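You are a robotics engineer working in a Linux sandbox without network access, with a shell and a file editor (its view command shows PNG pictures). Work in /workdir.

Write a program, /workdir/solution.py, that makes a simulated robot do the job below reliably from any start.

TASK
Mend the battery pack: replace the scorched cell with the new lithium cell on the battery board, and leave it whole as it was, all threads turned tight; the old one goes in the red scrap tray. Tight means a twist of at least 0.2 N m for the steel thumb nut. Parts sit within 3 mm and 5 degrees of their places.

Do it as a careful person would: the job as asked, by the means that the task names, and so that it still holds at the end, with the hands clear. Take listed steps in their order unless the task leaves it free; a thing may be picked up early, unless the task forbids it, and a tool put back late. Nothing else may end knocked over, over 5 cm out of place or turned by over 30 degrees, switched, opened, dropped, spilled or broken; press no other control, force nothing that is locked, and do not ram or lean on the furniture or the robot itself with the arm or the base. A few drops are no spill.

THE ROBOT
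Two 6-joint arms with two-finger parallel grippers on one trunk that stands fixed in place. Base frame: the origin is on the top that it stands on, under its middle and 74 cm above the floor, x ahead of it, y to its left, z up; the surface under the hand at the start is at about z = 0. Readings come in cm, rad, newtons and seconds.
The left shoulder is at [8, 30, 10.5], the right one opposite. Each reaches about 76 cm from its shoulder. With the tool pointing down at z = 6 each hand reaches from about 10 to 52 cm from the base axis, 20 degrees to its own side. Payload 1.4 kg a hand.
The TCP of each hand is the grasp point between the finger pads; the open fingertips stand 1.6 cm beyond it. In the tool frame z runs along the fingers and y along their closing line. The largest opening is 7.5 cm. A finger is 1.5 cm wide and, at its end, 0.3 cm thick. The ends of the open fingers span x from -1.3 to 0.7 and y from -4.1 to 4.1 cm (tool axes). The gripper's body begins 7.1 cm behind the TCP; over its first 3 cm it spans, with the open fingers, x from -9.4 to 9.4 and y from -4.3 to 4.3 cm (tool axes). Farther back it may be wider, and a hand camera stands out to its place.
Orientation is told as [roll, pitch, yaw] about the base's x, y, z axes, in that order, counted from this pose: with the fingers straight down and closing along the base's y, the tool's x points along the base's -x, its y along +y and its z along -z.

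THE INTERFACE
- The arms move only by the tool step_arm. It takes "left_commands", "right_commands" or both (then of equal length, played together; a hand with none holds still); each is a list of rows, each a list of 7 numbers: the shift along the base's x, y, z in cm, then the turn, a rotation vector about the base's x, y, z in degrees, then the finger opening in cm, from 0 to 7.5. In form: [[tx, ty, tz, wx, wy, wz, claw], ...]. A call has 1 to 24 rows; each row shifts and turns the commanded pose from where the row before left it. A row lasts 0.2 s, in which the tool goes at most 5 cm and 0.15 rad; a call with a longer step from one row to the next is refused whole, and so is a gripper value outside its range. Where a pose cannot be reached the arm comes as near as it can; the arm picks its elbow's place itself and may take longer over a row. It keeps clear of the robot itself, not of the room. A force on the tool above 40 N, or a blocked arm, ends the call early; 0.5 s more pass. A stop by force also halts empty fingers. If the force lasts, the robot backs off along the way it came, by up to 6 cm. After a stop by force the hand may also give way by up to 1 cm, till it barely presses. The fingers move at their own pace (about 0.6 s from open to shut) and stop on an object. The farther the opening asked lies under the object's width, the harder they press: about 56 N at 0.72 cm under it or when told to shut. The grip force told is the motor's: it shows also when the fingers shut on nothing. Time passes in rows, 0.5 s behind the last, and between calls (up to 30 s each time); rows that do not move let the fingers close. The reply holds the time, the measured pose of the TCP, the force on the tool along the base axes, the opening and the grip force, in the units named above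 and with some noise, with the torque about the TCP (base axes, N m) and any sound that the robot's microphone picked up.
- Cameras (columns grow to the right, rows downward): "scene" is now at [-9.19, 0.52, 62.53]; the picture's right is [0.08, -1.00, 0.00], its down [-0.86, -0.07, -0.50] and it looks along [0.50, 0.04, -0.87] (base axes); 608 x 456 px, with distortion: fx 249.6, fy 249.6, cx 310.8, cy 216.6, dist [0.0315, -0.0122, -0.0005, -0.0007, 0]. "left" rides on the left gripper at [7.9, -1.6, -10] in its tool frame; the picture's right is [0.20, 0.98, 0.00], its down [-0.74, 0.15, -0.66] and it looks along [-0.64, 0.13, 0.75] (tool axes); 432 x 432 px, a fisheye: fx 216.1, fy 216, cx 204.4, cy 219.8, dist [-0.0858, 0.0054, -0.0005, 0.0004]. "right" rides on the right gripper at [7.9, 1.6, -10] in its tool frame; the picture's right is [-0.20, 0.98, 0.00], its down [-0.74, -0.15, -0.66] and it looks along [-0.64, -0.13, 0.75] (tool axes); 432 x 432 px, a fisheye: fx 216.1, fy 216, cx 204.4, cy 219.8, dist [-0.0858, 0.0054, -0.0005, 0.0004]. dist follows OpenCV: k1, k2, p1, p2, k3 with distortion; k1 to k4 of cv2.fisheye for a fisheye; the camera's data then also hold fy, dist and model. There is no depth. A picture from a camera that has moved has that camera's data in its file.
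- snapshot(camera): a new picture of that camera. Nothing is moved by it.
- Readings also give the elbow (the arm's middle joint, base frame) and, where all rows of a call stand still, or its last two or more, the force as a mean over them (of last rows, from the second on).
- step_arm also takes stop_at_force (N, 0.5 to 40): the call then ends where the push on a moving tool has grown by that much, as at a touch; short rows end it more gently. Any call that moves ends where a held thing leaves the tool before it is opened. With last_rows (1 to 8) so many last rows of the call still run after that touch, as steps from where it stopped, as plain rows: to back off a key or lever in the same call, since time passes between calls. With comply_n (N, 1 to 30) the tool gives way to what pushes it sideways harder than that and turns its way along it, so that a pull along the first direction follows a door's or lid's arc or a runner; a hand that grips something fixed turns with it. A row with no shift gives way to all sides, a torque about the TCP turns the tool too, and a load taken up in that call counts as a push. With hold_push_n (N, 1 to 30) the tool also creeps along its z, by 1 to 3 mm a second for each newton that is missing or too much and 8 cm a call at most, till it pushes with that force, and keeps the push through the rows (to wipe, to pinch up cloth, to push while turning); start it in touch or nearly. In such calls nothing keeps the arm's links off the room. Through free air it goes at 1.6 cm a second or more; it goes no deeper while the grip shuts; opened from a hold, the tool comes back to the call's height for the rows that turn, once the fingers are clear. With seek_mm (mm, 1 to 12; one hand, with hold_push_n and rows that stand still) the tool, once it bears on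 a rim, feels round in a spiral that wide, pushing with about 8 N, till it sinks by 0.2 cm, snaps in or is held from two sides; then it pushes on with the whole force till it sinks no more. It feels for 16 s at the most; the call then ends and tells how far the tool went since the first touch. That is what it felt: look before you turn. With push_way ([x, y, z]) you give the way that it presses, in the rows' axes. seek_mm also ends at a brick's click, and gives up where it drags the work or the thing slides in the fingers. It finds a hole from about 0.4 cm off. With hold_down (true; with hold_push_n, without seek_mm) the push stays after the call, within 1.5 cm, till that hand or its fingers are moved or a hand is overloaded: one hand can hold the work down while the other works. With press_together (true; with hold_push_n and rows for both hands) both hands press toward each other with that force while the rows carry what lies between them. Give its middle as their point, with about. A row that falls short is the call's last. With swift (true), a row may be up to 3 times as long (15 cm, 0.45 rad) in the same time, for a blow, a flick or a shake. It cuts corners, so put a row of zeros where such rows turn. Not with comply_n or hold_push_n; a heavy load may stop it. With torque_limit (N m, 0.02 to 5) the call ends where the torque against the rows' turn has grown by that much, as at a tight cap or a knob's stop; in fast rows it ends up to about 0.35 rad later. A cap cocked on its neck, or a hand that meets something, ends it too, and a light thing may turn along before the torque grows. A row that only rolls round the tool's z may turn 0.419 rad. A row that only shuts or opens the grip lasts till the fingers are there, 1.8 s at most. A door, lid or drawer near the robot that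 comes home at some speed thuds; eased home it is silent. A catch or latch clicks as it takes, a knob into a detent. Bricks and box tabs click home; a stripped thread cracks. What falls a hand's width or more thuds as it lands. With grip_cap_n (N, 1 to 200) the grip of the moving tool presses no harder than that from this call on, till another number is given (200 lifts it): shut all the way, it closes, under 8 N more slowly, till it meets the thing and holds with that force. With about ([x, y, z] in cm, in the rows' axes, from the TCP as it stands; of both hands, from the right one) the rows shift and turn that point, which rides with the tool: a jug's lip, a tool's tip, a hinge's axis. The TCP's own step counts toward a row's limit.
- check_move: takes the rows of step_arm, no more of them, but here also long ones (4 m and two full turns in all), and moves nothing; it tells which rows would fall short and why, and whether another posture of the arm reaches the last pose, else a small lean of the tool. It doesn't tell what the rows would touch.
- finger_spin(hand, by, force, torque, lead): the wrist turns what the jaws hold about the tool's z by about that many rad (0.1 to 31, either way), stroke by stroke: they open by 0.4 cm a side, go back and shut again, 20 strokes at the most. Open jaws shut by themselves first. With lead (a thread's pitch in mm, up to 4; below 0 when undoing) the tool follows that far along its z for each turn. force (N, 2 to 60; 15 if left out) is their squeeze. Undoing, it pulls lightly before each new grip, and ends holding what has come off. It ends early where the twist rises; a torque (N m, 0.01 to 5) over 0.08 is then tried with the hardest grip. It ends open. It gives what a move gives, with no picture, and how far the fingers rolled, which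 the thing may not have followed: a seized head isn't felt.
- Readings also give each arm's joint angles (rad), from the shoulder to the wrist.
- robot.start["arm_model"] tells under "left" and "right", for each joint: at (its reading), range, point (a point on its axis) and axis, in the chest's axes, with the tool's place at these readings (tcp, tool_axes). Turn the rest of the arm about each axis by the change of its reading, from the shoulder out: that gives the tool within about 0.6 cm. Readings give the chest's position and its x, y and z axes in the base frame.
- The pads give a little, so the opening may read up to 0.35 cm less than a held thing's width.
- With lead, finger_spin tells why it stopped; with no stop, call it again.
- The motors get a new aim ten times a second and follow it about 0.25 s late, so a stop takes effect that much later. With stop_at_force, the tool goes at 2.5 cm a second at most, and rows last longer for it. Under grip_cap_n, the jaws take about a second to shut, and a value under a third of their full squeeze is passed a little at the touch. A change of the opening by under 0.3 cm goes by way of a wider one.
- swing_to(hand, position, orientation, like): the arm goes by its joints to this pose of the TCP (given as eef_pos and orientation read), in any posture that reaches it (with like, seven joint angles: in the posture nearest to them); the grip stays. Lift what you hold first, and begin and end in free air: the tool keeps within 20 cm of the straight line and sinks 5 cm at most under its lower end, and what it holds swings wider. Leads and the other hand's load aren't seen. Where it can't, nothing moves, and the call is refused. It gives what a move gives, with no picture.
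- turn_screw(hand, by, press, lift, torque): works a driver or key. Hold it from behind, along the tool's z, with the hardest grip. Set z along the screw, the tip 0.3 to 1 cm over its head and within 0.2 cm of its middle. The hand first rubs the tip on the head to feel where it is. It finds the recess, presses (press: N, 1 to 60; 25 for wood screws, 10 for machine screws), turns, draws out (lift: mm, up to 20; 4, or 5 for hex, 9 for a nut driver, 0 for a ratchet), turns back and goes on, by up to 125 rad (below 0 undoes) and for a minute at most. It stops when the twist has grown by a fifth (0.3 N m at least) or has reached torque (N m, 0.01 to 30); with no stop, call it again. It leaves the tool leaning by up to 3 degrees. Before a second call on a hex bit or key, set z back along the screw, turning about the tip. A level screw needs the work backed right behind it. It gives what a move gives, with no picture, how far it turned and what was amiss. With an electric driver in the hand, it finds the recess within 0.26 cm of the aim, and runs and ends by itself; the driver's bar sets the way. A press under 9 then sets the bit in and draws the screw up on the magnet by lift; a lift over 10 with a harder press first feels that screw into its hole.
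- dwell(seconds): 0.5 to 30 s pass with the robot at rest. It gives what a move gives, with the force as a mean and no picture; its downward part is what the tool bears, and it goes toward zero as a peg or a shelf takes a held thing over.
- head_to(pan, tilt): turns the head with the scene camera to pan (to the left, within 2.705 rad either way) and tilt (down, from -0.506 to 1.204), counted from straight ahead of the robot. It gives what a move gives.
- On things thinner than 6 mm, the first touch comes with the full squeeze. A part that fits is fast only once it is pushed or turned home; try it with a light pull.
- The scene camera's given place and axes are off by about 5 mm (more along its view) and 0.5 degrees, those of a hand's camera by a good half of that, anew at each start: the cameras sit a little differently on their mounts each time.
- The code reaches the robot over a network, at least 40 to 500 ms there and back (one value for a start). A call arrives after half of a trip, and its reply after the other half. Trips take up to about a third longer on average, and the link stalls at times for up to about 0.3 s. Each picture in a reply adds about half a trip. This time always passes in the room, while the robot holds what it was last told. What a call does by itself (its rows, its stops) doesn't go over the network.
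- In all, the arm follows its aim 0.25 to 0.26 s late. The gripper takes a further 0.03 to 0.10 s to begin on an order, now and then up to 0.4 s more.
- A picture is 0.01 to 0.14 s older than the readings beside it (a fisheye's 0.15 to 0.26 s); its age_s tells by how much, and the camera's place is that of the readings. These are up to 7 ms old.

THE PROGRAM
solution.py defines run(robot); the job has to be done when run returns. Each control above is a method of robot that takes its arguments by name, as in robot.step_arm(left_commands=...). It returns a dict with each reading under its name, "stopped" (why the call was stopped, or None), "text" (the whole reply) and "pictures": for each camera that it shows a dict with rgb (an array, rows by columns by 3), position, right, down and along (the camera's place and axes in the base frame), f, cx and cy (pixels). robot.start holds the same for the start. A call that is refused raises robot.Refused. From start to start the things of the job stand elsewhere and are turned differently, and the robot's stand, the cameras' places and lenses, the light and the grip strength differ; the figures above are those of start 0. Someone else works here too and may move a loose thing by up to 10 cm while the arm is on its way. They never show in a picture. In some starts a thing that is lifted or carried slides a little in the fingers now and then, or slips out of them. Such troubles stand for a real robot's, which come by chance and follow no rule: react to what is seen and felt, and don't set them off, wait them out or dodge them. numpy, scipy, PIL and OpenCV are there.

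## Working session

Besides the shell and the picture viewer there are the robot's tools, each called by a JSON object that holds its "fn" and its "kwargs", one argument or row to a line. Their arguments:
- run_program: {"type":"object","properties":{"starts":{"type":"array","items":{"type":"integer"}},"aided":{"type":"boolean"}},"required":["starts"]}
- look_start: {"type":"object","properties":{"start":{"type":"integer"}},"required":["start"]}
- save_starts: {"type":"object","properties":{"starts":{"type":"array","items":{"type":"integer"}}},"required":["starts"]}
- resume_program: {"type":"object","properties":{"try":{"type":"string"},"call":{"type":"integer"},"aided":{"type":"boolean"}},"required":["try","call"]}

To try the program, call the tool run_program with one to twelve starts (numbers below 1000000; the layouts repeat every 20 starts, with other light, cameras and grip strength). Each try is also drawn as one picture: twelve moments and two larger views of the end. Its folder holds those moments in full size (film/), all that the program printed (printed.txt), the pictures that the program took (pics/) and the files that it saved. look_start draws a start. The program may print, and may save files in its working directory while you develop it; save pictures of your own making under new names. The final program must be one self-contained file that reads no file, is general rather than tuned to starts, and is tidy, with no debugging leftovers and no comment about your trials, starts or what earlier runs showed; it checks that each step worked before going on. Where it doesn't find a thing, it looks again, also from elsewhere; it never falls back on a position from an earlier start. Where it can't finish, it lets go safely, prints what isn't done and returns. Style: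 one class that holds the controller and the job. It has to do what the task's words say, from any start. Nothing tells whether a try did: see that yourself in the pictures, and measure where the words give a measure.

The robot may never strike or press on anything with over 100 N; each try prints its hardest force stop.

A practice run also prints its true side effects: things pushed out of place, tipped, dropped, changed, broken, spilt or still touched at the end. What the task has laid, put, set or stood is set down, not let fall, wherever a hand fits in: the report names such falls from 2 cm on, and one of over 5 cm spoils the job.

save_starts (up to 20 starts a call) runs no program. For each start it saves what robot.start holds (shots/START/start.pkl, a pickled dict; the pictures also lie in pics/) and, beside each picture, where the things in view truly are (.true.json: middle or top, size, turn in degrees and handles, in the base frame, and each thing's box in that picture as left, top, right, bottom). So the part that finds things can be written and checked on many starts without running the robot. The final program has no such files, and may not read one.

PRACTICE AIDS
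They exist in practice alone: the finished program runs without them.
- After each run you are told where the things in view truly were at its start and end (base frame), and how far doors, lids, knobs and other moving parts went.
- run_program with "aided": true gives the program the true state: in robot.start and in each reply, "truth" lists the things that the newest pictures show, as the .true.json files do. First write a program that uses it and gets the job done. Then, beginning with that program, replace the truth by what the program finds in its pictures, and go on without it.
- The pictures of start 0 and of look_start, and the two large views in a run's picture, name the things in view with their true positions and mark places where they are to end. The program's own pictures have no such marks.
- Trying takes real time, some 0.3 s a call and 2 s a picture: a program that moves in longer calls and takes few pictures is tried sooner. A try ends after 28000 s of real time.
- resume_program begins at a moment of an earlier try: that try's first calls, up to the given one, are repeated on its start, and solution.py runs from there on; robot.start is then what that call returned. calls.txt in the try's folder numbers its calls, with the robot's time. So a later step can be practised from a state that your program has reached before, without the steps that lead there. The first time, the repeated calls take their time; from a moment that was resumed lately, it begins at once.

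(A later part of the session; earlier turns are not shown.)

```bash
cd /workdir; sed -n 520,1000p dev/sol.py
```

```text
    def mask_gripper(self, view, hand):
        """Takes the hand's own fingers and body out of the picture's free area."""
        mask = np.zeros(view.free.shape, np.uint8)
        finger = np.array([(.6, 0, FINGER_TIP), (.6, .33, FINGER_TIP), (-1, 0, FINGER_TIP), (-1, .33, FINGER_TIP),
                           *FINGER_OUTER, *FINGER_INNER, (.8, 0, -6.5), (.8, 2.7, -5), (.8, 2.7, -7), (-6, 0, -7)])
        parts = [(part + [0, hand.width / 2, 0]) * [1, side, 1]
                 for part in (finger[[0, 1, 2, 3, 4, 5, 7, 8, 9]], finger[[5, 6, 8, 9, 10, 11, 12, 13, 14]])
                 for side in (-1, 1)]
        parts += [np.array([(x, y + dy, z) for x in (-5, 1) for dy in (0, 2.5) for z in (-5.3, -14)])
                  for y in (-5, -2.5, 0, 2.5)]
        for part in parts:
            pixels = project(view.pic, apply(hand.mount, part))
            cv2.fillConvexPoly(mask, cv2.convexHull(np.round(pixels).astype(np.int32)), 1)
        view.free = view.lens * (1 - cv2.dilate(mask, np.ones((7, 7), np.uint8)))

    def blue_score(self, view, poses, rim):
        """How well the mat's blue ends at a rim, for each of these poses of it before the camera."""
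        points = np.vstack([rim[:, :3] - .9 * rim[:, 6:9], rim[:, :3] + .9 * rim[:, 6:9]])
        blue = cv2.GaussianBlur(view.maps[BLUE], (0, 0), 1.5)
        pixels = project(view.pic, spread_over(poses, points))
        inner, outer = np.split(sample(blue, pixels), 2, axis=1)
        seen = np.minimum(*np.split(sample(view.free, pixels), 2, axis=1))
        return ((inner - outer) * seen * np.sign(rim[:, 9])).sum(1)

    def board_score(self, view, poses):
        plate = carried(self.pack, box_outline(PLATE, None, -BLUE, .8))
        rim = np.vstack([box_outline(MAT, None, BLUE, 1.5), plate, box_outline(STAND, None, -BLUE, .8)])
        return self.blue_score(view, poses, rim)

    def board_in(self, pic):
        """The board's pose in the base frame from a picture of the scene camera, or None."""
        eye = inv(camera_pose(pic))
        view = self.make_view(pic, eye @ shift(30, 0))
        best = np.array([32., 0., 0.])
        for span, step in (((16, 24, .3), (1.5, 1.5, .1)), ((1.5, 1.5, .08), (.5, .5, .02))):
            grid = np.stack(np.meshgrid(*[np.arange(-a, a + 1e-6, b) for a, b in zip(span, step)]), -1)
            grid = best + grid.reshape(-1, 3)
            poses = np.array([eye @ pose(turn([0, 0, yaw]), (x, y, 0)) for x, y, yaw in grid])
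            pick = self.board_score(view, poses).argmax()
            best = grid[pick]
        view = self.make_view(pic, poses[pick])
        fit = self.locate(view, view.T, [2, 2, 1, .015, .015, .1], (5, 3, 2, 1.5), (0, 0, 0))
        if fit.good < 90 or fit.share < .35:
            return None
        found = inv(eye) @ fit.T
        return pose(turn([0, 0, rotvec(found)[2]]), [*found[:2, 3], 0])

    def look(self, hand, touching=False):
        """Takes a picture with the hand's camera and learns from it where the hand truly is."""
        pic = self.robot.snapshot(camera=hand.name)['pictures'][hand.name]
        view = self.make_view(pic, hand.mount @ inv(self.where(hand)))
        self.mask_gripper(view, hand)
        self.carry(hand)
        tcp = self.where(hand)[:3, 3]
        fit = None
        if hand.sights:
            fit = self.locate(view, view.T, [.5] * 3 + [.03] * 3, (7, 4, 2, 1.5), tcp)
        if fit is None or fit.share < .6:
            steps = np.radians(np.arange(-8, 8.1, 1.6))
            poses = np.array([view.T @ nudge([0, 0, 0, *angles], tcp) for angles in lattice(steps, steps, steps)])
            best = poses[self.board_score(view, poses).argmax()]
            wide = self.locate(view, best, [1.] * 3 + [.05] * 3, (12, 8, 5, 3, 2, 1.5), tcp)
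            if fit is None or wide.good > fit.good:
                fit = wide
        view.located = fit.good >= 50 and fit.share >= .5 and fit.doubt[:3].max() < .35
        view.shows_pack = view.located and fit.each[1][0] > max(50, .45 * fit.each[1][1])
        if view.located:
            view.T = fit.T
            if view.shows_pack:
                self.pack = inv(fit.T) @ fit.poses[1]
            if not touching:
                self.learn(hand, inv(fit.T) @ hand.mount)
            self.carry(hand)
        view.tool = inv(view.T) @ hand.mount
        return view

    def carry(self, hand):
        """Moves the poses of things along with the hand and the pack."""
        if hand.load is not None:
            hand.load.T = self.where(hand) @ hand.grip
        for thing in self.things:
            if thing.seat is not None:
                thing.T = self.pack @ thing.seat

    def calibrate(self, hand):
        """Finds how the camera sits on the hand from the open fingers in its picture."""
        view = self.look(hand)
        view.free = view.lens
        fit = self.align([view], [lambda eye: self.finger_outline(hand.width)],
                         lambda x: [hand.mount @ nudge(x, inv(hand.mount)[:3, 3])], [.4] * 3 + [.005] * 3,
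                         (12, 7, 4, 2, 1.5))
        if not view.located or fit.share < .7:
            return False
        hand.mount, hand.sights = fit.T, []
        self.learn(hand, inv(view.T) @ hand.mount)
        return True

    # ---------------------------------------------------------------- the arms

    def make_hand(self, name, side):
        start = self.robot.start
        model = start['arm_model'][name]
        chest = pose(np.array(start['chest axes']).T, start['chest position'])
        hand = Record(name=name, side=side, zero=np.array(model['at'])[JOINTS], limits=np.array(model['range'])[JOINTS],
                      points=apply(chest, model['point'])[JOINTS],
                      axes=unit(np.array(model['axis'])[JOINTS] @ chest[:3, :3].T),
                      tool=chest @ pose(turn(rotvec(np.array(model['tool_axes']).T)), model['tcp']),
                      errors=np.zeros(9), sights=[], sag=np.zeros(6), play=PLAY.copy(), load=None, grip=None,
                      first_grip=None, claw=7.5, away=False)
        hand.q = hand.aim = hand.zero.copy()
        hand.command = self.read_pose(start, name)
        hand.mount = inv(camera_pose(start['pictures'][name])) @ hand.command
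        return hand

    def read_pose(self, reply, name):
        R = Rotation.from_euler('xyz', reply[name + '_orientation']).as_matrix()
        return pose(R @ TOOL_DOWN, reply[name + '_eef_pos'])

    def chain(self, hand, q):
        """The tool's pose in the base frame at these joint angles, and its Jacobian."""
        T, axes, points = np.eye(4), [], []
        for axis, point, angle in zip(hand.axes, hand.points, q - hand.zero):
            axes.append(T[:3, :3] @ axis)
            points.append(apply(T, point))
            R = turn(axis * angle)
            T = T @ pose(R, point - R @ point)
        T = T @ hand.tool
        return T, np.hstack([np.cross(axes, T[:3, 3] - points), axes]).T

    def model(self, hand, q, exact=True):
        """The tool's true pose in the board frame at these joint readings, and its Jacobian."""
        T, J = self.chain(hand, q + hand.errors[:6])
        to_board = inv(self.board)
        T = shift(*hand.errors[6:]) @ to_board @ T
        if exact and hand.sights:
            age = np.arange(len(hand.sights))[::-1]
            far = (((hand.sight_q - q) * [1, 1, 1, 1, 1, .4]) ** 2).sum(1)
            weight = 1 / (far + .004 * (1 + np.minimum(age, 8))) ** 2
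            T = moved(T, weight @ hand.rests / (weight.sum() + 1 / .2 ** 2))
        return T, np.kron(np.eye(2), to_board[:3, :3]) @ J

    def where(self, hand):
        return self.model(hand, hand.q)[0]

    def learn(self, hand, true):
        """Fits the joints' offsets and the arm's place to all sights; the rest belongs to the last one."""
        hand.sights.append((hand.q.copy(), true))
        weight = 1 / np.array([.15] * 3 + [.008] * 3)
        prior = 1 / np.array([.035] * 6 + [1., 1., .3])
        for _ in range(2):
            A, b = [np.diag(prior)], [-prior * hand.errors]
            for q, seen in hand.sights:
                T, J = self.model(hand, q, exact=False)
                A.append(np.hstack([J, np.eye(6)[:, :3]]) * weight[:, None])
                b.append(gap(seen, T) * weight)
            hand.errors = hand.errors + np.linalg.lstsq(np.vstack(A), np.concatenate(b), rcond=None)[0]
        hand.sight_q = np.array([q for q, _ in hand.sights])
        hand.rests = np.array([gap(seen, self.model(hand, q, exact=False)[0]) for q, seen in hand.sights])
        self.carry(hand)

    def offset(self, hand, p):
        """The level way from the arm's upright axis to p."""
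        return (p - apply(inv(self.board), hand.points[0]))[..., :2]

    def bearing(self, hand, p):
        return np.arctan2(*self.offset(hand, p)[::-1])

    def reaches(self, hand, goal):
        q = self.solve(hand, goal)
        off = gap(goal, self.model(hand, q)[0])
        return norm(off[:3]) < .1 and norm(off[3:]) < .02 and abs(hand.limits.T - q).min() > .06

    def passes(self, hand, goal):
        """Whether the arm gets down to the goal, and a little nearer to its base, without meeting the robot."""
        inward = shift(*-unit(self.offset(hand, goal[:3, 3])), -.3)
        path = [self.solve(hand, T) for T in (self.raised(hand, goal), goal, inward @ goal)]
        poses = [hand.command] + [self.chain(hand, q)[0] for q in [(hand.q + path[0]) / 2, *path]]
        steps = [gap(b, a) for a, b in zip(poses, poses[1:])]
        rows = [[*step[:3].tolist(), *np.degrees(step[3:]).tolist(), hand.claw] for step in steps]
        verdict = self.robot.check_move(**{hand.name + '_commands': rows})['text']
        return "robot's body" not in verdict and 'other arm' not in verdict

    def solve(self, hand, goal, q=None, wrist=False):
        """Joint readings that bring the tool to the goal's place, and as near to its turn as they can."""
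        low, high = hand.limits[:, 0] + .03, hand.limits[:, 1] - .03
        if q is None:
            bearing, q = self.bearing(hand, goal[:3, 3]), hand.zero.copy()
            q[0] = (bearing + yaw_of(self.board)) * np.sign(hand.axes[0, 2])
            q[5] = wrapped(yaw_of(goal) - bearing) * np.sign(hand.axes[5, 2])
        q = np.clip(q, low, high)
        weight = np.array([1., 1., not wrist, 2., 2., 2.])
        for _ in range(40):
            T, J = self.model(hand, q)
            A, e = J * weight[:, None], gap(goal, T) * weight
            loose = np.array([True, not wrist, not wrist, True, True, True])
            for _ in range(3):
                step = np.zeros(6)
                step[loose] = np.linalg.solve(A[:, loose].T @ A[:, loose] + .02 * np.eye(loose.sum()),
                                              A[:, loose].T @ e)
                stuck = ((q >= high) & (step > 0)) | ((q <= low) & (step < 0))
                if not stuck.any():
                    break
                loose &= ~stuck
            q = np.clip(q + step * min(1, .4 / (abs(step).max() + 1e-9)), low, high)
            if abs(step).max() < 1e-4:
                break
        return q

    def take(self, reply):
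        """Keeps the readings of a reply."""
        for hand in self.hands:
            if hand.name + '_eef_pos' in reply:
                hand.q = self.joints_for(hand, self.read_pose(reply, hand.name),
                                         np.array(reply[hand.name + '_joint angles'])[JOINTS])
                hand.width = reply[hand.name + '_gripper_width']
                hand.squeeze = reply[hand.name + '_grip_force']
                hand.force = np.array(reply[hand.name + '_contact_force'])
                hand.moment = np.array(reply[hand.name + '_moment'])
        return reply

    def joints_for(self, hand, T, q):
        """The joint readings near q at which the tool's pose reads T."""
        for _ in range(3):
            now, J = self.chain(hand, q)
            q = q + np.linalg.lstsq(J, gap(T, now), rcond=1e-4)[0]
        return q

    def play(self, hand, aims, claw=None, **options):
        """Sends the motors through these joint aims, one row each. Returns whether nothing stopped them."""
        if claw is not None:
            hand.claw = claw
        low, high = hand.limits[:, 0] + .005, hand.limits[:, 1] - .005
        poses = [hand.command] + [self.chain(hand, np.clip(q, low, high))[0] for q in aims]
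        rows = []
        for a, b in zip(poses, poses[1:]):
            step = gap(b, a)
            n = int(max(norm(step[:3]) / 4.5, norm(step[3:]) / .148)) + 1
            rows += [[*(step[:3] / n).tolist(), *np.degrees(step[3:] / n).tolist(), hand.claw]] * n
        hand.command, hand.aim, done = poses[-1], aims[-1], True
        for first in range(0, len(rows), 24):
            reply = self.take(self.robot.step_arm(**{hand.name + '_commands': rows[first:first + 24]}, **options))
            if reply['stopped'] or 'out of reach' in reply['text']:
                self.take(self.robot.dwell(seconds=.6))
                hand.aim, hand.sag, done = hand.q.copy(), np.zeros(6), False
                hand.aim[5] -= self.chain(hand, hand.q)[1][3:, 5] @ hand.moment / STIFFNESS[5]
                hand.command = self.chain(hand, hand.aim)[0]
                break
        thing = hand.load
        if thing is not None and hand.width < 2 * thing.kind.half[0] - .5:
            hand.load, thing.T = None, None
            raise RuntimeError(f'the {thing.name} slipped out of the fingers')
        return done

    def rest(self, hand, claw=None, rows=1, **options):
        """Lets the joints stay where they are, free of strain, while the fingers move."""
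        self.play(hand, [hand.q + hand.sag] * rows, claw, **options)

    def preload(self, hand, q, push):
        """How far the aims must lie off the joints for the tool to bear down with push newtons."""
        lead = -push * self.chain(hand, q)[1][2] / 100 / STIFFNESS
        return lead + np.sign(lead) * hand.play * [0, 1, 1, 0, 0, 0]

    def follow(self, hand, path, claw=None, still=2, push=None, **options):
        """Follows a path of joint angles, each aim ahead by the lag that friction will cause.

        In free air (no push) it learns that lag; else it bears down with push newtons."""
        aims, before, way = [], hand.q, np.zeros(6)
        for q in path:
            now = np.sign(q - before) * (abs(q - before) * LEVER > .04)
            way, before = np.where(now == 0, way, now), np.where(now == 0, before, q)
            aims.append(q + hand.sag + way * hand.play + self.preload(hand, q, push or 0))
        done = self.play(hand, aims + aims[-1:] * still, claw, **options)
        if done and still and push is None and norm(hand.force) < 7:
            miss = np.clip(path[-1] - hand.q, -.016, .016)
            hand.sag = np.clip(hand.sag + .45 * miss, -.08, .08)
            hand.play = np.clip(hand.play + .12 * way * miss, .5 * PLAY, 1.8 * PLAY)
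        return done

    def path(self, hand, goal, pace, start):
        """Joint angles along the straight line to the goal, pace cm apart."""
        end = self.solve(hand, goal)
        a, b = self.model(hand, start)[0], self.model(hand, end)[0]
        step = gap(b, a)
        n = int(max(norm(step[:3]) / pace, norm(step[3:]) / .12, abs(end - start).max() / .15)) + 1
        path = []
        for s in np.arange(1, n) / n:
            q = start + s * (end - start)
            path.append(self.solve(hand, pose(self.model(hand, q)[0], a[:3, 3] + s * step[:3]), q))
        return path + [end]

    def move(self, hand, *goals, pace=3., claw=None, still=2, push=None):
        """Moves along straight lines through the goals."""
        path = []
        for goal in goals:
            path += self.path(hand, goal, pace, path[-1] if path else hand.q)
        off = gap(goals[-1], self.model(hand, path[-1])[0])
        if norm(off[:3]) > 1. or norm(off[3:]) > .6:
            raise RuntimeError(f'a pose is out of reach for the {hand.name} arm')
        if not self.follow(hand, path, claw, still, push):
            raise RuntimeError(f'the {hand.name} arm was stopped on its way')

    def press(self, hand, force):
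        """Bears down or, below zero, pulls upward. Tells how far the hand rose."""
        before = self.where(hand)
        self.follow(hand, [hand.q], still=3, push=force)
        return self.where(hand)[2, 3] - before[2, 3]

    def trim(self, hand, point, goal, within=.045, tries=8, yaw=None):
        """Brings a point of the tool to the goal with shoulder and wrist alone; returns what is left."""
        lead = np.zeros(6)
        for n in range(tries + 1):
            T, J = self.model(hand, hand.q)
            arm = T[:3, :3] @ point
            J = np.vstack([J[:3] + np.cross(J[3:].T, arm).T, J[5]])
            off = np.r_[goal - T[:3, 3] - arm, 0 if yaw is None else wrapped(yaw - yaw_of(T))]
            used = np.array([True, True, abs(off[2]) > 3 * within, yaw is not None])
            want, joints = np.zeros(6), np.array([3, 4, 1, 5])[used]
            want[joints] = np.linalg.solve(J[used][:, joints], off[used])
            want *= abs(want) * LEVER > within
            if n == tries or not want.any() or norm(hand.force) > 8:
                return off
            way, before = np.sign(want), hand.q
            lead = want + way * np.maximum(.8 * hand.play, way * lead)
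            self.play(hand, [before + hand.sag + lead] * 2)
            lead -= hand.q - before

    # ---------------------------------------------------------------- finding things

    def columns(self, points, *but):
        """For each solid, taken as a column on the mat, how far the points lie beside it, and its top."""
        for frame, box in self.solids(*but):
            heights = apply(frame, lattice(*zip(*box)))[:, 2]
            local = apply(inv(frame), points * [1, 1, 0] + [0, 0, heights.mean()])
            level = abs(frame[2, :3]) < .7
            yield norm(np.maximum(0, np.maximum(box[0] - local, local - box[1])) * level, axis=-1), heights.max()

    def room(self, points, *but):
        """For each point the distance to the nearest thing."""
        return np.min([np.hypot(beside, np.maximum(0, points[..., 2] - top))
                       for beside, top in self.columns(points, *but)], 0)

    def floor(self, places, thing):
        """The height on which a thing would rest at each place; nan where another thing is in its way."""
        away = [thing, *[hand.load for hand in self.hands], *[self.old] * (thing is self.tray)]
        floor = np.max([ground(places)] + [top * (beside < .3) for beside, top in self.columns(places, *away)], 0)
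        if thing.kind is NUT:    # not on the other nut, nor on the holes of the loose bar, which look like one
            taken = [nut.T[:3, 3] for nut in self.nuts if nut.T is not None and all(nut is not one for one in away)]
            if self.bar.seat is None and self.bar.T is not None:
                taken += list(apply(self.bar.T, lattice([0], [POST_Y, -POST_Y], [0])))
            for p in taken:
                floor[norm((places - p)[:, :2], axis=1) < 1.8] = np.nan
        return floor

    def rests(self, thing):
        """The ways in which a thing can rest on a level floor."""
        return [np.eye(4)] * thing.kind.round + [spin(yaw) @ tilted(tilt) for tilt, yaws in thing.kind.rests
                                                 for yaw in yaws]

    def leanings(self, thing):
        """The ways in which a long thing can rest with one end on something higher."""
        long = 2 if thing.kind is CELL else 1
        return [pose(turn(slope * np.cross(T[:3, long], [0, 0, 1]))) @ T for T in self.rests(thing)
                if abs(T[2, long]) < .1 and (thing.kind.round or abs(T[2, 2]) > .9) for slope in thing.kind.slopes]

    def likeness(self, view, thing, poses, strict=False):
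        """How much the picture looks like the thing at each of these like poses; if strict, hidden parts are left out."""
        score, eye, rest = np.ones(len(poses)), inv(view.T)[:3, 3], poses[0]
        if thing.kind is CELL:
            poses = faced(poses, eye)
        for marks, colour in marks_of(thing, rest, eye):
            hopeful = score > .15
            points = spread_over(poses[hopeful], marks)
            pixels = project(view.pic, apply(view.T, points))
            seen = sample(view.free, pixels) * (not strict or self.in_sight(points, eye, thing))
            enough = len(marks) * (.33 if thing.kind is BAR else .7)
            score[hopeful] *= (sample(view.maps[colour], pixels) * seen).sum(1) / seen.sum(1).clip(enough)
        hopeful = score > .15
        if thing.kind is NUT and lies(NUT, rest):
            around = poses[hopeful, None, :3, 3] + arc(2., .3, ANY, 12)[:, :3]
            score[hopeful] *= .9 * sample(view.maps[BLUE], project(view.pic, apply(view.T, around))).mean(1) ** 2
        elif thing.kind is NUT:
            score[hopeful] *= self.disc_likeness(view, poses[hopeful])
        return score * (score > .15)

    def agreement(self, views, thing, poses):
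        return np.prod([self.likeness(view, thing, poses, True) for view in views], 0) ** (1 / len(views))

    def disc_likeness(self, view, poses):
        """How clearly a level nut stands out all round, and shows its dark hole, at each of these poses."""
        def tones(points):
            return sample(view.rgb, project(view.pic, points @ np.swapaxes(T[:, :3, :3], 1, 2) + T[:, None, :3, 3]))

        T, up, angles = view.T @ poses, np.array([0, 0, 1.]), ALL_YAWS[::2, None]
        sight = unit(inv(T)[:, None, :3, 3])
        side = unit(np.cross(sight, [0, .01, 1]))
        ways = np.cos(angles) * side + np.sin(angles) * np.cross(sight, side)
        rim, face = NUT.half[0] * unit(ways * [1, 1, 0]), NUT.half[2] * up * np.sign(sight)
        inside = tones(.65 * rim + up * (NUT.waist + DISC / 2 * np.clip(2 * sight, -1, 1)))
        around = tones(rim + .45 * ways + up * (NUT.waist + DISC / 2 * np.sign(ways)))
        ring, hole = (tones(face + arc(radius, 0, ANY, 6)[:, :3]).mean(1) for radius in (.6, .1))
        uneven = 6 + norm(inside - inside.mean(1, keepdims=True), axis=2).mean(1)
        step, pit = np.sort(norm(around - inside, axis=2)).T[1:7], (ring - hole).sum(1).clip(0)
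        return (step / (step + uneven)).mean(0) * (.5 + .7 * pit / (pit + uneven))

    def fit_thing(self, views, thing, T, spread, reaches, colour=None):
        """Fits a thing's pose, starting from T; the spread counts along the board's axes."""
        def outline(eye):
            return self.thing_outline(thing, T, eye, colour)

        fit = self.align(views, [outline] * len(views), lambda x: [view.T @ nudge(x, T[:3, 3]) @ T for view in views],
                         spread, reaches)
        fit.T = inv(views[0].T) @ fit.T
        return fit

    def clearness(self, view, thing, T):
        """Counts the edges that a thing at T has in the picture, less those that it should have and has not."""
        def step(way, side):
            return norm(sum(sample(view.rgb, at + .7 * way + s * side) - sample(view.rgb, at - .7 * way + s * side)
                            for s in (-1, 0, 1)), axis=1) / 3

        rows = carried(view.T @ T, self.thing_outline(thing, T, inv(view.T @ T)[:3, 3]))
        at = project(view.pic, rows[:, :3])
        along = unit(project(view.pic, rows[:, :3] + .02 * rows[:, 3:6]) - at)
        across = along[:, ::-1] * [1, -1]
        edge, grain = step(across, along), step(along, across / 2)
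        return (edge / (edge + grain + 4) - .38) @ (sample(view.free, at) > .9)

    def places(self, thing, near=None, within=0., but=()):
        """Points on the floor where a loose thing may be: on and around the mat, or within some cm of a point."""
        places = lattice(*[np.arange(low, high, thing.kind.step) for low, high in SEARCH], [0])
        if within:
            places = places[norm(places[:, :2] - near[:2], axis=1) < within]
        for p in but:
            places = places[norm(places[:, :2] - p[:2], axis=1) > 2]
        places[:, 2] = self.floor(places, thing)
        return places[places[:, 2] <= (MAT_TOP if thing.kind is TRAY else CLEAR)]

    def guesses(self, views, thing, places, rests, alike=.8):
        """The likeliest poses of a loose thing, each with its likeness; near ones with axes this alike count as one."""
        poses, scores, guesses = [], [], []
        for rest in rests if len(places) else ():
            some = np.tile(rest, (len(places), 1, 1))
            some[:, :3, 3] = places + [0, 0, height(thing.kind, rest)]
            rough = sum(self.likeness(view, thing, some) for view in views)
            some = some[np.argsort(-rough)[:min(150, np.count_nonzero(rough))]]
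            if len(some):
                poses += list(some)
                scores += list(self.agreement(views, thing, some))
        poses, scores = np.array(poses), np.array(scores)
        while len(guesses) < 10 and (scores > .25).any():
            T = poses[scores.argmax()]
            guesses.append((scores.max(), T))
            scores[(norm(poses[:, :3, 3] - T[:3, 3], axis=1) < 2) & (poses[:, :3, 2] @ T[:3, 2] > alike)] = 0
        return guesses

    def match(self, view, thing, T):
        """The best fit of a resting thing near T."""
        size = view.pic['f'] / norm(apply(view.T, T[:3, 3]))
        spread = [.5, .5, .2 * (thing.kind is BAR), 0, 0, .15]    # the bar is long enough to tell its own height
        fits = [self.fit_thing([view], thing, T, spread, [*np.ceil(size * np.array(reaches)), 1.5])
                for reaches in ((.6, .3), (.25, .25))]
        for fit in fits:
            fit.merit = .25 + self.clearness(view, thing, fit.T) / 25 if thing.kind is NUT else fit.share
        return max(fits, key=lambda fit: fit.merit * (fit.good >= 15))

    def tilted_guesses(self, views, thing, T):
        """Guesses from fits near T to several views at once, in which height and tilt are free."""
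        colour, tilts = (DARK, (0, np.pi)) if thing.kind is BAR else (thing.colour, (0,))
        T = self.fit_thing(views, thing, T, [1, 1, 1, .3, .3, .15], (14, 11, 8, 5), colour).T
        poses = [self.fit_thing(views, thing, T @ tilted(tilt), [.5] * 3 + [.15] * 3, (5, 4, 3, 2)).T for tilt in tilts]
        poses = [shift(z=max(0, ground(T[:3, 3]) + height(thing.kind, T) - T[2, 3])) @ T for T in poses]
        return [(self.agreement(views, thing, T[None])[0] - .05, T) for T in poses]

    def find(self, views, thing, guesses, least):
        """The best of the guessed poses of a thing whose edges fit the views with this merit at the least, or None."""
        best, most = None, 2 * least
        for score, T in guesses:
            fits = [self.match(view, thing, T) for view in views]
            fit, merit = max(fits, key=lambda fit: fit.merit), score + np.mean([fit.merit for fit in fits])
            if fit.good >= 15 and fit.merit > least and merit > most:
                best, most = fit.T, merit
```

```bash
cd /workdir; sed -n 1000,1440p dev/sol.py
```

```text
                best, most = fit.T, merit
        if best is None or thing.kind.round:
            return best
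        return best @ spin(np.pi * (best[:3, 1] @ (self.pack if thing.T is None else thing.T)[:3, 1] < 0))

    def spot(self, view, thing, least=.575, but=()):
        """The pose of a loose thing anywhere in one view, or None."""
        guesses = self.guesses([view], thing, self.places(thing, but=but), self.rests(thing),
                               -2 if thing.kind is NUT else .8)
        return self.find([view], thing, guesses, least)

    def scene_view(self):
        pic = self.robot.snapshot(camera='scene')['pictures']['scene']
        view = self.make_view(pic, inv(camera_pose(pic)) @ self.board)
        view.T = self.locate(view, view.T, [1, 1, 1, .015, .015, .02], (5, 3, 2, 1.5), (0, 0, 0)).T
        return view

    def find_pack(self):
        """Looks whether the pack has been moved, and where to."""
        self.make_way(None)
        view, steps = self.scene_view(), np.arange(-12, 12.1, .75)
        packs = np.array([shift(x, y) @ self.pack @ spin(yaw) for x, y, yaw in lattice(steps, steps, steps[::2] / 15)])
        best = packs[self.blue_score(view, view.T @ packs, box_outline(PLATE, None, -BLUE, .8)).argmax()]
        fits = [self.align([view], [self.pack_outline], lambda x: [view.T @ T @ nudge(x)], [.5, .5, 0, 0, 0, .05],
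                           (3, 2, 1.5)) for T in (self.pack, best)]
        if fits[1].good > 1.3 * fits[0].good or fits[0].share > .5:
            self.pack = inv(view.T) @ max(fits, key=lambda fit: fit.good).T
        for hand in self.hands:
            self.carry(hand)

    def close_views(self, points):
        """Views of some points from the free hands, each from another side; those that show most come first."""
        p, yaws = points.mean(0), ALL_YAWS
        for share, lean, hand in product((.85, .5), (.35, .1, .55), self.by_distance(p)):
            while hand.load is None:
                poses = [self.raised(hand, tool_pose(p + [0, 0, 7], yaw, lean)) for yaw in yaws]
                poses = [T for T in poses if self.in_sight(points, (T @ inv(hand.mount))[:3, 3]).mean() > share]
                tool = self.choose(hand, poses, 7.5)
                if tool is None:
                    break
                self.travel(hand, tool, claw=7.5)
                yield self.look(hand)
                yaws = yaws[np.cos(yaws - yaw_of(tool)) < .4]

    def glances(self):
        """Views of the board: from the head, then from the hands around the pack and all over the mat."""
        self.make_way(None)
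        yield self.scene_view()
        for x, y in ((-4, -4), (4, -4), (4, 5), (-4, 5), (-6, 20), (8, 20), (-6, -20), (8, -20), (3, 33), (3, -33)):
            yield from islice(self.close_views(np.array([[x, y, 3.]])), 1)

    def hints(self, thing):
        """Poses at which a loose thing may be: its last one, then what looks a little like it anywhere."""
        last, thing.T, tried = thing.T, None, []
        if last is not None:
            yield last
        if thing.kind is CELL and self.old is not None and self.old.seat is None:
            yield self.pack @ thing.place
        for view in self.glances():
            for _ in range(3):
                T = self.spot(view, thing, .35, tried)
                if T is None:
                    break
                tried.append(T[:3, 3])
                yield T

    def examine(self, thing, hint):
        """Looks from close by whether a loose thing is near a pose; returns how it rests there, or None."""
        p, middle = hint[:3, 3], apply(hint, np.linspace(-.8, .8, 7)[:, None] * thing.kind.half * (thing.kind.half > 3))
        views = list(islice(self.close_views(middle), 1 if thing.kind is TRAY else 2))
        if not views:
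            return hint if thing.kind is TRAY else None
        places = self.places(thing, p, 4. if thing.kind.slopes else 2.5)
        guesses = [(.4, hint), *self.guesses(views, thing, places, self.rests(thing))]
        if thing.kind.slopes:
            places = np.vstack([places, places[places[:, 2] > MAT_TOP] * [1, 1, 0] + [0, 0, MAT_TOP]])
            for _, T in guesses[:5] + self.guesses(views, thing, places, self.leanings(thing), .97)[:5]:
                guesses += [guess for guess in self.tilted_guesses(views, thing, T) if guess[0] > .15]
        return self.find(views, thing, guesses, .55)

    def seek(self, thing):
        """Finds a loose thing. The thread may have caught a nut that has dropped onto its stud."""
        for hint in self.hints(thing):
            thing.T = self.examine(thing, hint)
            if thing.T is not None:
                if thing.kind is NUT and norm(gap(thing.T, self.pack @ thing.place)[[0, 1, 3, 4]]) < .6:
                    self.set_turns(thing, THREAD_TURNS)
                return
        raise RuntimeError(f'the {thing.name} is not to be seen')

    def still_there(self, view, thing):
        """Measures a loose thing's pose anew; returns False if it should be in sight and is not."""
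        T = view.T @ thing.T
        pixels = project(view.pic, apply(T, self.thing_outline(thing, thing.T, inv(T)[:3, 3])[:, :3]))
        flips = (0, np.pi) if thing.kind is NUT else (0,)
        rests = [pose(thing.T) @ tilted(flip) for flip in flips] if thing.kind.round else self.rests(thing)
        guesses = [(.5, thing.T), *self.guesses([view], thing, self.places(thing, thing.T[:3, 3], 1.5), rests)]
        T = self.find([view], thing, guesses, .45)
        if T is None:
            return (sample(view.free, pixels) > .9).sum() < 25
        thing.T = T
        return True

    def sits(self, view, thing):
        """Whether the picture shows a seated thing's edges where they belong."""
        return self.fit_thing([view], thing, thing.T, [.08] * 3 + [.01] * 3, (3, 2, 1.5), ANY).share > .55

    def shows(self, view, cell, heights, colour):
        """How much of a colour the near side of a cell shows at these heights; nan where it is hidden."""
        eye = inv(view.T)[:3, 3]
        points = apply(faced(cell.T, eye), lattice([CELL.half[0]], [0], heights))
        pixels = project(view.pic, apply(view.T, points))
        seen = self.in_sight(points, eye, cell) & (sample(view.free, pixels) > .9)
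        return sample(view.maps[colour], pixels)[seen].mean() if seen.sum() > 1 else np.nan

    def find_scorched(self):
        """Finds the one cell in the pack whose wrapper has lost its green."""
        for view in self.glances():
            green = np.array([self.shows(view, cell, np.linspace(-1.5, 1.5, 7), GREEN) for cell in self.cells])
            if (green < .25).sum() == 1 and (green > .5).sum() == len(green) - 1:
                self.old = self.cells[green.argmin()]
                self.old.name, self.old.colour, self.new.place = 'scorched cell', ANY, self.old.place
                return
        raise RuntimeError('no single cell looks scorched')

    def check_hold(self, hand, view):
        """Measures where the load lies in the fingers, in case it has slid. A cell seen end-on does not tell."""
        def grip(x, drop):
            return shift(*-(drop + x[6]) * view.tool[2, :3]) @ nudge(x, TIP - [0, 0, .5]) @ hand.grip

        thing, T = hand.load, view.tool @ hand.grip
        if thing.kind is CELL and abs(unit(inv(hand.mount @ hand.grip)[:3, 3])[2]) > .92:
            return
        girth = .03 * thing.kind.round    # a round thing looks a little thinner than it is
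        drops = np.arange(0, thing.kind.depth, .7)
        trials = [(0, [.02, .03, .02, .005, .003, .005, .03], (2, 1.5)),
                  *[(drop, [.08, .05, .08, .015, .08, .015, .5], (9, 6, 4, 2, 1.5)) for drop in drops]]
        same, *others = (
            self.align([view], [lambda eye: self.thing_outline(thing, T, eye)],
                       lambda x: [hand.mount @ grip(x, drop) @ np.diag([1 + x[7], 1 + x[7], 1, 1])],
                       [*spread, girth], reaches)
            for drop, spread, reaches in trials)
        drop, slid = max(zip(drops, others), key=lambda pair: pair[1].share)
        gain = .23 if thing.kind is NUT else .15
        if slid.share > max(.55, same.share + gain) and slid.good > max(15, same.good + 6):
            hand.grip = grip(slid.x, drop)
            self.carry(hand)

    # ---------------------------------------------------------------- moving things

    def bulk(self, hand):
        """Points on the gripper and its load, in the tool frame."""
        if hand.load is None:
            return hull(hand.claw)
        return np.vstack([hull(hand.width), apply(hand.grip, corners(hand.load.kind, 2.))])

    def raised(self, hand, T):
        """The tool's pose T, lifted till gripper and load clear everything."""
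        return shift(z=max(0, CLEAR - apply(T, self.bulk(hand))[:, 2].min())) @ T

    def route(self, hand, goal):
        """Poses from over the hand's place to over the goal. A load stays low, so that it cannot fall far."""
        start = self.where(hand)
        if hand.load is None:
            return [self.raised(hand, start), self.raised(hand, goal)]
        poses = np.array([start] + [self.model(hand, q)[0] for q in self.path(hand, goal, 2.5, hand.q)])
        points, places = spread_over(poses, self.bulk(hand)), poses[:, :3, 3]
        tops = np.max([top * (beside < 2.5) for beside, top in self.columns(points, hand.load)], 0)
        rises = (tops.clip(MAT_TOP + 1.2) + 1.8 - points[..., 2]).max(1)
        rises[[0, -1]] = rises[[0, -1]].clip(0)
        heights = (places[:, 2] + rises - 1.5 * norm(places[:, None, :2] - places[:, :2], axis=2)).max(1)
        return [pose(T, [*T[:2, 3], z]) for T, z in zip(poses, heights)]

    def travel(self, hand, goal, claw=None):
        """Goes to the goal at a height that clears everything, with the other hand out of the way."""
        self.make_way(hand)
        hand.away = True
        above, *onward = self.route(hand, goal)
        if above[2, 3] > self.where(hand)[2, 3] + .3:
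            self.move(hand, above, pace=1.5, still=0)
        self.move(hand, *onward, goal, claw=claw)

    def rise(self, hand):
        self.move(hand, self.route(hand, self.where(hand))[0], pace=1.5)

    def make_way(self, hand):
        for other in self.hands:
            if other is not hand:
                self.go_home(other)

    def go_home(self, hand):
        if hand.away:
            home = self.raised(hand, self.model(hand, hand.zero)[0])
            self.move(hand, *self.route(hand, home))
            hand.away = False

    def by_distance(self, *points):
        return sorted(self.hands, key=lambda hand: max(norm(self.offset(hand, p)) for p in points))

    def feasible(self, hand, poses, width, *but, room=0.):
        """Those of these poses of the tool that are in reach and leave room around the gripper; the best first."""
        points, options = hull(width), []
        tools = spread_over(np.reshape(poses, (-1, 4, 4)), points)
        for T, free, heights in zip(poses, self.room(tools, *but), tools[..., 2] - ground(tools)):
            clear = not room or (free.min() >= room and (hand.load is not None or heights.min() > -.3))
            if clear and np.minimum(free, heights)[points[:, 2] < -1].min() > .5:
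                roll = yaw_of(T) - self.bearing(hand, T[:3, 3])
                options.append((.05 * np.exp(-2 * free).sum() - min(2.5, free.min()) - .4 * np.cos(roll), T))
        for _, T in sorted(options, key=lambda option: option[0]):
            if self.reaches(hand, T) and self.reaches(hand, shift(z=3) @ T):
                yield T

    def choose(self, hand, poses, width, *but, room=0.):
        """The best feasible one of these poses at which the arm keeps off the robot, or None."""
        for T in self.feasible(hand, poses, width, *but, room=room):
            self.make_way(hand)
            if self.passes(hand, T):
                return T
        return None

    def placings(self, kind, grip, T, yaws):
        """The poses of the tool that bring a thing with this grip to T; for a round thing one at each yaw."""
        tool = T @ inv(grip)
        return [nudge([0, 0, 0, 0, 0, yaw - yaw_of(tool)], T[:3, 3]) @ tool for yaw in yaws] if kind.round else [tool]

    def grasp_at(self, kind, T, yaw, lean):
        """The tool's pose for gripping a thing at T."""
        if toppled(kind, T):
            tool = tool_pose(apply(T, [0, 0, kind.waist]), yaw, lean) @ shift(*-PAD)
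        else:
            tool = tool_pose(T[:3, 3] + [0, 0, kind.half[2] - kind.depth], yaw, lean) @ shift(*-TIP)
        lowest = apply(tool, [TIP - [.8, 0, 0], TIP + [.8, 0, 0]])[:, 2].min() - T[2, 3] + height(kind, T)
        least = .5 if T[2, 3] > BAR_TOP else .15    # the fingertips must not catch the bar beneath a nut
        return shift(z=max(0, least - lowest) * kind.round) @ tool

    def yaws(self, thing):
        """The yaws of the tool at which a thing can be gripped."""
        if lies(thing.kind, thing.T):
            return np.arctan2(thing.T[1, 2], thing.T[0, 2]) + np.array([0, np.pi])
        if thing.kind.round and thing.seat is None:
            return ALL_YAWS
        return yaw_of(thing.T if thing.seat is None else self.pack) + ACROSS

    def askew(self, thing, tool):
        """By how much the tool is turned against the nearest yaw at which it grips a thing squarely."""
        return min(wrapped(yaw_of(tool) - self.yaws(thing)), key=abs)

    def pick(self, hand, thing, grasp, claw):
        """Grips a thing from above and lifts it."""
        kind, askew, planned = thing.kind, self.askew(thing, grasp), thing.T
        over = shift(*(kind.depth + 1.3) * unit([0, 0, 1] - grasp[2, 1] * grasp[:3, 1]))
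        self.travel(hand, self.raised(hand, over @ grasp), claw=claw)
        for near in (False, True):
            if near:
                self.move(hand, over @ grasp)
            view = self.look(hand)
            if thing.seat is not None and not (view.shows_pack and self.sits(view, thing)):
                seat, thing.seat = thing.seat, None
                view = self.look(hand)
                if not view.shows_pack:
                    thing.seat = seat
                    raise RuntimeError('the pack is not where it was')
            if thing.seat is None and not self.still_there(view, thing):
                thing.T = None
                raise RuntimeError(f'the {thing.name} is not where it was')
            if thing.T[:3, 2] @ planned[:3, 2] < 0:
                raise RuntimeError(f'the {thing.name} is the other way up')
            grasp = shift(*thing.T[:3, 3]) @ spin(askew - self.askew(thing, grasp)) @ shift(*-planned[:3, 3]) @ grasp
            planned = thing.T
        self.move(hand, grasp, pace=.7, still=3)
        self.trim(hand, TIP, apply(grasp, TIP), .07, 4)
        if not (self.shut(hand, 2 * kind.half[0], 40) and self.lift(hand, thing)):
            self.rest(hand, claw)
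            if thing.seat is None:
                thing.T = None
            raise RuntimeError(f'the {thing.name} could not be lifted')

    def shut(self, hand, width, force):
        """Shuts the fingers; returns whether they hold something of this width."""
        self.rest(hand, 0., 2, grip_cap_n=force)
        if hand.width > width + .15:
            self.play(hand, [hand.aim] * 3)
        return abs(hand.width - width) < .35

    def lift(self, hand, thing):
        """Notes how the thing lies in the fingers and raises it straight up."""
        view = self.look(hand, touching=True)
        if thing.seat is None:
            T = squared(thing.kind, thing.T, view.tool)
            fit = self.fit_thing([view], thing, T, [.3, .3, .1 * (thing.kind is BAR), 0, 0, .05], (6, 3, 2, 1.5))
            thing.T = fit.T if fit.share > .5 else T
        if thing.kind.round:
            thing.T = thing.T @ spin(yaw_of(inv(thing.T) @ view.tool))
        start, seat, on_pack = self.where(hand), thing.seat, thing.seat is not None or thing.T[2, 3] > POST_TOP
        hand.load, thing.seat = thing, None
        hand.grip = hand.first_grip = inv(view.tool) @ thing.T
        self.move(hand, shift(z=2.) @ start, pace=.4, push=0)
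        if on_pack and not (self.where(hand)[2, 3] > start[2, 3] + 1.2 and self.look(hand, True).shows_pack):
            self.move(hand, start, pace=.4, push=0)
            hand.load, thing.seat = None, seat
            return False
        if seat is not None and thing.kind is CELL:
            tool = shift(z=PASSING) @ self.pack @ seat @ inv(hand.grip)
            self.move(hand, tool, shift(*self.way_out(hand, tool, self.tray.T)) @ tool, pace=1.)
        self.rise(hand)
        self.check_hold(hand, self.look(hand))
        return True

    def way_out(self, hand, tool, toward):
        """The way out of the row for a cell that the tool holds over its slot: level if a side is free, else up."""
        near_side = toward is not None and apply(inv(self.pack), toward[:3, 3])[0] < -2
        for side in (-1, 1) if near_side else (1, -1):
            way = 6.5 * side * self.pack[:3, 0]
            tools = np.array([shift(*share * way) @ tool for share in (.5, .75, 1)])
            if (self.room(spread_over(tools, self.bulk(hand)), hand.load).min() > .6
                    and self.choose(hand, tools[-1:], hand.width, hand.load) is not None):
                return way
        return np.array([0, 0, 9.])

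    def rightings(self, kind, T):
        """Grasps of a toppled thing at T from which the wrist can turn it up by a right angle."""
        heading = np.arctan2(T[1, 2], T[0, 2])
        ways = zip(heading + np.array([0, np.pi]), RIGHTING_LEANS) if lies(kind, T) else product(ALL_YAWS, RIGHTING_LEANS)
        return [self.grasp_at(kind, T, yaw, lean) for yaw, lean in ways]

    def handy(self, hand, thing, T, yaws=(0,)):
        """Whether the hand could go on with a thing at T, also turned by the yaws: a lying cell must be set up."""
        if thing.kind is not CELL or not lies(CELL, T):
            return True
        grasps = [self.rightings(CELL, nudge([0, 0, 0, 0, 0, yaw], T[:3, 3]) @ T) for yaw in yaws]
        return all(list(self.feasible(hand, some, 4.2, thing)) for some in grasps)

    def free_spot(self, hand, taker):
        """A pose of the hand's load on a free part of the mat, handy for the taker; upright if it can be."""
        thing, kind = hand.load, hand.load.kind
        self.make_way(hand)
        places = lattice(*[np.arange(low + 3, high - 2, 1.5) for low, high in np.array(MAT).T[:2]], [0])
        stretch = np.max([abs(norm(self.offset(arm, places), axis=1) - 28) - 5 for arm in (hand, taker)], 0).clip(0)
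        for margin, angle in product((1.5, .4), kind.tilts if kind.round else np.linspace(0, np.pi, 5)):
            options = []
            for way in {angle, -angle}:
                rest = tilted(way) if kind.round else spin(way) @ tilted(np.pi * (hand.grip[2, 2] > 0))
                rest = shift(z=MAT_TOP + height(kind, rest)) @ rest
                if (rest @ inv(hand.grip))[2, 2] > -.4:
                    continue
                turned = [spin(yaw) @ rest for yaw in (ALL_YAWS[::3] if lies(kind, rest) else [0])]
                points = places[:, None] + np.vstack([apply(T, corners(kind, 2.)) for T in turned])
                inside = ((points > np.add(MAT[0], 2)) & (points < np.add(MAT[1], -2)))[..., :2].all((1, 2))
                room = self.room(points, thing).min(1)
                cost = .4 * stretch + .1 * norm(places, axis=1) - np.minimum(room, 4.5)
                options += [(cost[i], shift(*places[i]) @ rest) for i in np.flatnonzero(inside & (room > margin))]
            for _, T in sorted(options, key=lambda option: option[0]):
                tools = self.feasible(hand, self.placings(kind, hand.grip, T, ALL_YAWS), 5., thing, room=margin)
                for tool in tools:
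                    handy = (self.handy(arm, thing, tool @ hand.grip, (-.2, .2)) for arm in self.hands)
                    if (margin < 1 or any(handy)) and self.passes(hand, tool):
                        return tool @ hand.grip
        raise RuntimeError(f'there is no free place for the {thing.name}')

    def set_down(self, hand, T):
        """Sets the load down at pose T, lets go and rises."""
        self.travel(hand, shift(z=2) @ T @ inv(hand.grip))
        self.check_hold(hand, self.look(hand))
        self.move(hand, shift(z=-.35) @ T @ inv(hand.grip), pace=.5, still=3, push=0)
        self.let_go(hand, T)

    def let_go(self, hand, T):
        thing, hand.load = hand.load, None
        self.rest(hand, 2 * thing.kind.half[0] + 2)
        thing.T = T
        self.move(hand, shift(z=3.5) @ self.where(hand), pace=1.)

    def park(self, hand, taker=None):
        thing = hand.load
        self.set_down(hand, self.free_spot(hand, taker or hand))
        if toppled(thing.kind, thing.T) or not self.still_there(self.look(hand), thing):
            self.seek(thing)

    def empty_hands(self):
        for hand in self.hands:
            if hand.load is not None:
                self.park(hand)

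    def shove(self, thing, p, way):
        """Moves the shut fingertips level from p along the way; returns whether a hand could."""
        step, down = shift(*way), shift(z=-.35)
        for lean, hand in product((.2, -.1, .5, -.35), self.by_distance(p)):
            starts = [inv(down) @ tool_pose(p, yaw, lean) @ shift(*-TIP) for yaw in ALL_YAWS]
            starts = [T for T in starts if self.room(apply(step @ T, hull(0.)), thing).min() > .2]
            start = self.choose(hand, starts, 0., room=.15)
            if start is not None and self.reaches(hand, step @ start):
                self.travel(hand, shift(z=2) @ start, claw=.3)
                self.look(hand)
                self.move(hand, start, pace=.7)
                self.trim(hand, TIP, apply(start, TIP), .05, 3)
                self.move(hand, down @ start, step @ down @ start, pace=.4, push=0)
                self.move(hand, shift(z=2) @ self.where(hand), pace=.5)
                return True
        return False

    def tip_over(self, thing):
        """Pushes a nut or bar that stands on its edge over; right way up, if there is room."""
        top, axis = thing.T[:3, 3] + [0, 0, .55], unit(thing.T[:3, 2] * [1, 1, 0])
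        if not any(self.shove(thing, top - 2.4 * way, 3 * way) for way in (-axis, axis)):
            return self.push_out(thing)
        self.seek(thing)

    def push_out(self, thing):
        """Pushes a thing that cannot be gripped where it is into the open."""
        kind, T = thing.kind, thing.T
        middle, ways = T[:3, 3], arc(4.5, 0, ANY, 16, min(self.yaws(thing)) + np.pi / 16)[:, :3]
        points = apply(T, corners(kind, 2.) * .8) + [0, 0, .1]
        room = self.room(points + ways[:, None, None] * np.linspace(0, 1, 7)[:, None, None], thing)
        inside = np.minimum(middle + ways - MAT[0], MAT[1] - middle - ways)[:, :2].min(1)
        merit = room[:, -1].clip(0, 4).mean(1) + .5 * inside.clip(max=4) - 20 * (room < .05).mean((1, 2))
        for way in ways[np.argsort(-merit)[:9]]:
            p = middle - unit(way) * (.9 + min(kind.half / (abs(unit(way) @ T[:3, :3]) + 1e-9)))
            p[2] = max(middle[2] - .1, self.floor(p[None], thing)[0])
            if p[2] < middle[2] + height(kind, T) - .25 and self.shove(thing, p, 1.25 * way):
                thing.T = shift(*.8 * way) @ T
                return self.seek(thing)
        raise RuntimeError(f'the {thing.name} is out of reach')

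    def hand_over(self, giver):
        """Turns the held bar over by passing it to the other hand, which faces the first; returns that hand."""
        bar, taker, back = giver.load, self.hands[giver is self.hands[0]], shift(z=-7)
        self.travel(giver, tool_pose(apply(inv(self.board), MEETING), -giver.side * np.pi / 2, np.pi / 2))
        self.carry(giver)
        tips = apply(bar.T, [0, -4.5 * np.sign(bar.T[2, 1]), -.9 * np.sign(giver.grip[2, 2])])
        grasp = tool_pose(tips, -taker.side * np.pi / 2, np.pi / 2) @ shift(*-TIP)
        taker.away = True
        self.move(taker, *self.route(taker, grasp @ back), claw=6.5)
        self.move(taker, grasp, pace=1., still=3)
        if self.shut(taker, 2 * BAR.half[0], 40):
            giver.load, taker.load, taker.grip = None, bar, inv(self.where(taker)) @ bar.T
        empty = giver if giver.load is None else taker
        self.rest(empty, 6.5, 3)
        self.move(empty, self.where(empty) @ back, pace=1.5)
        return taker if empty is giver else giver

    def grasps(self, thing, leans, skews=(0,)):
```

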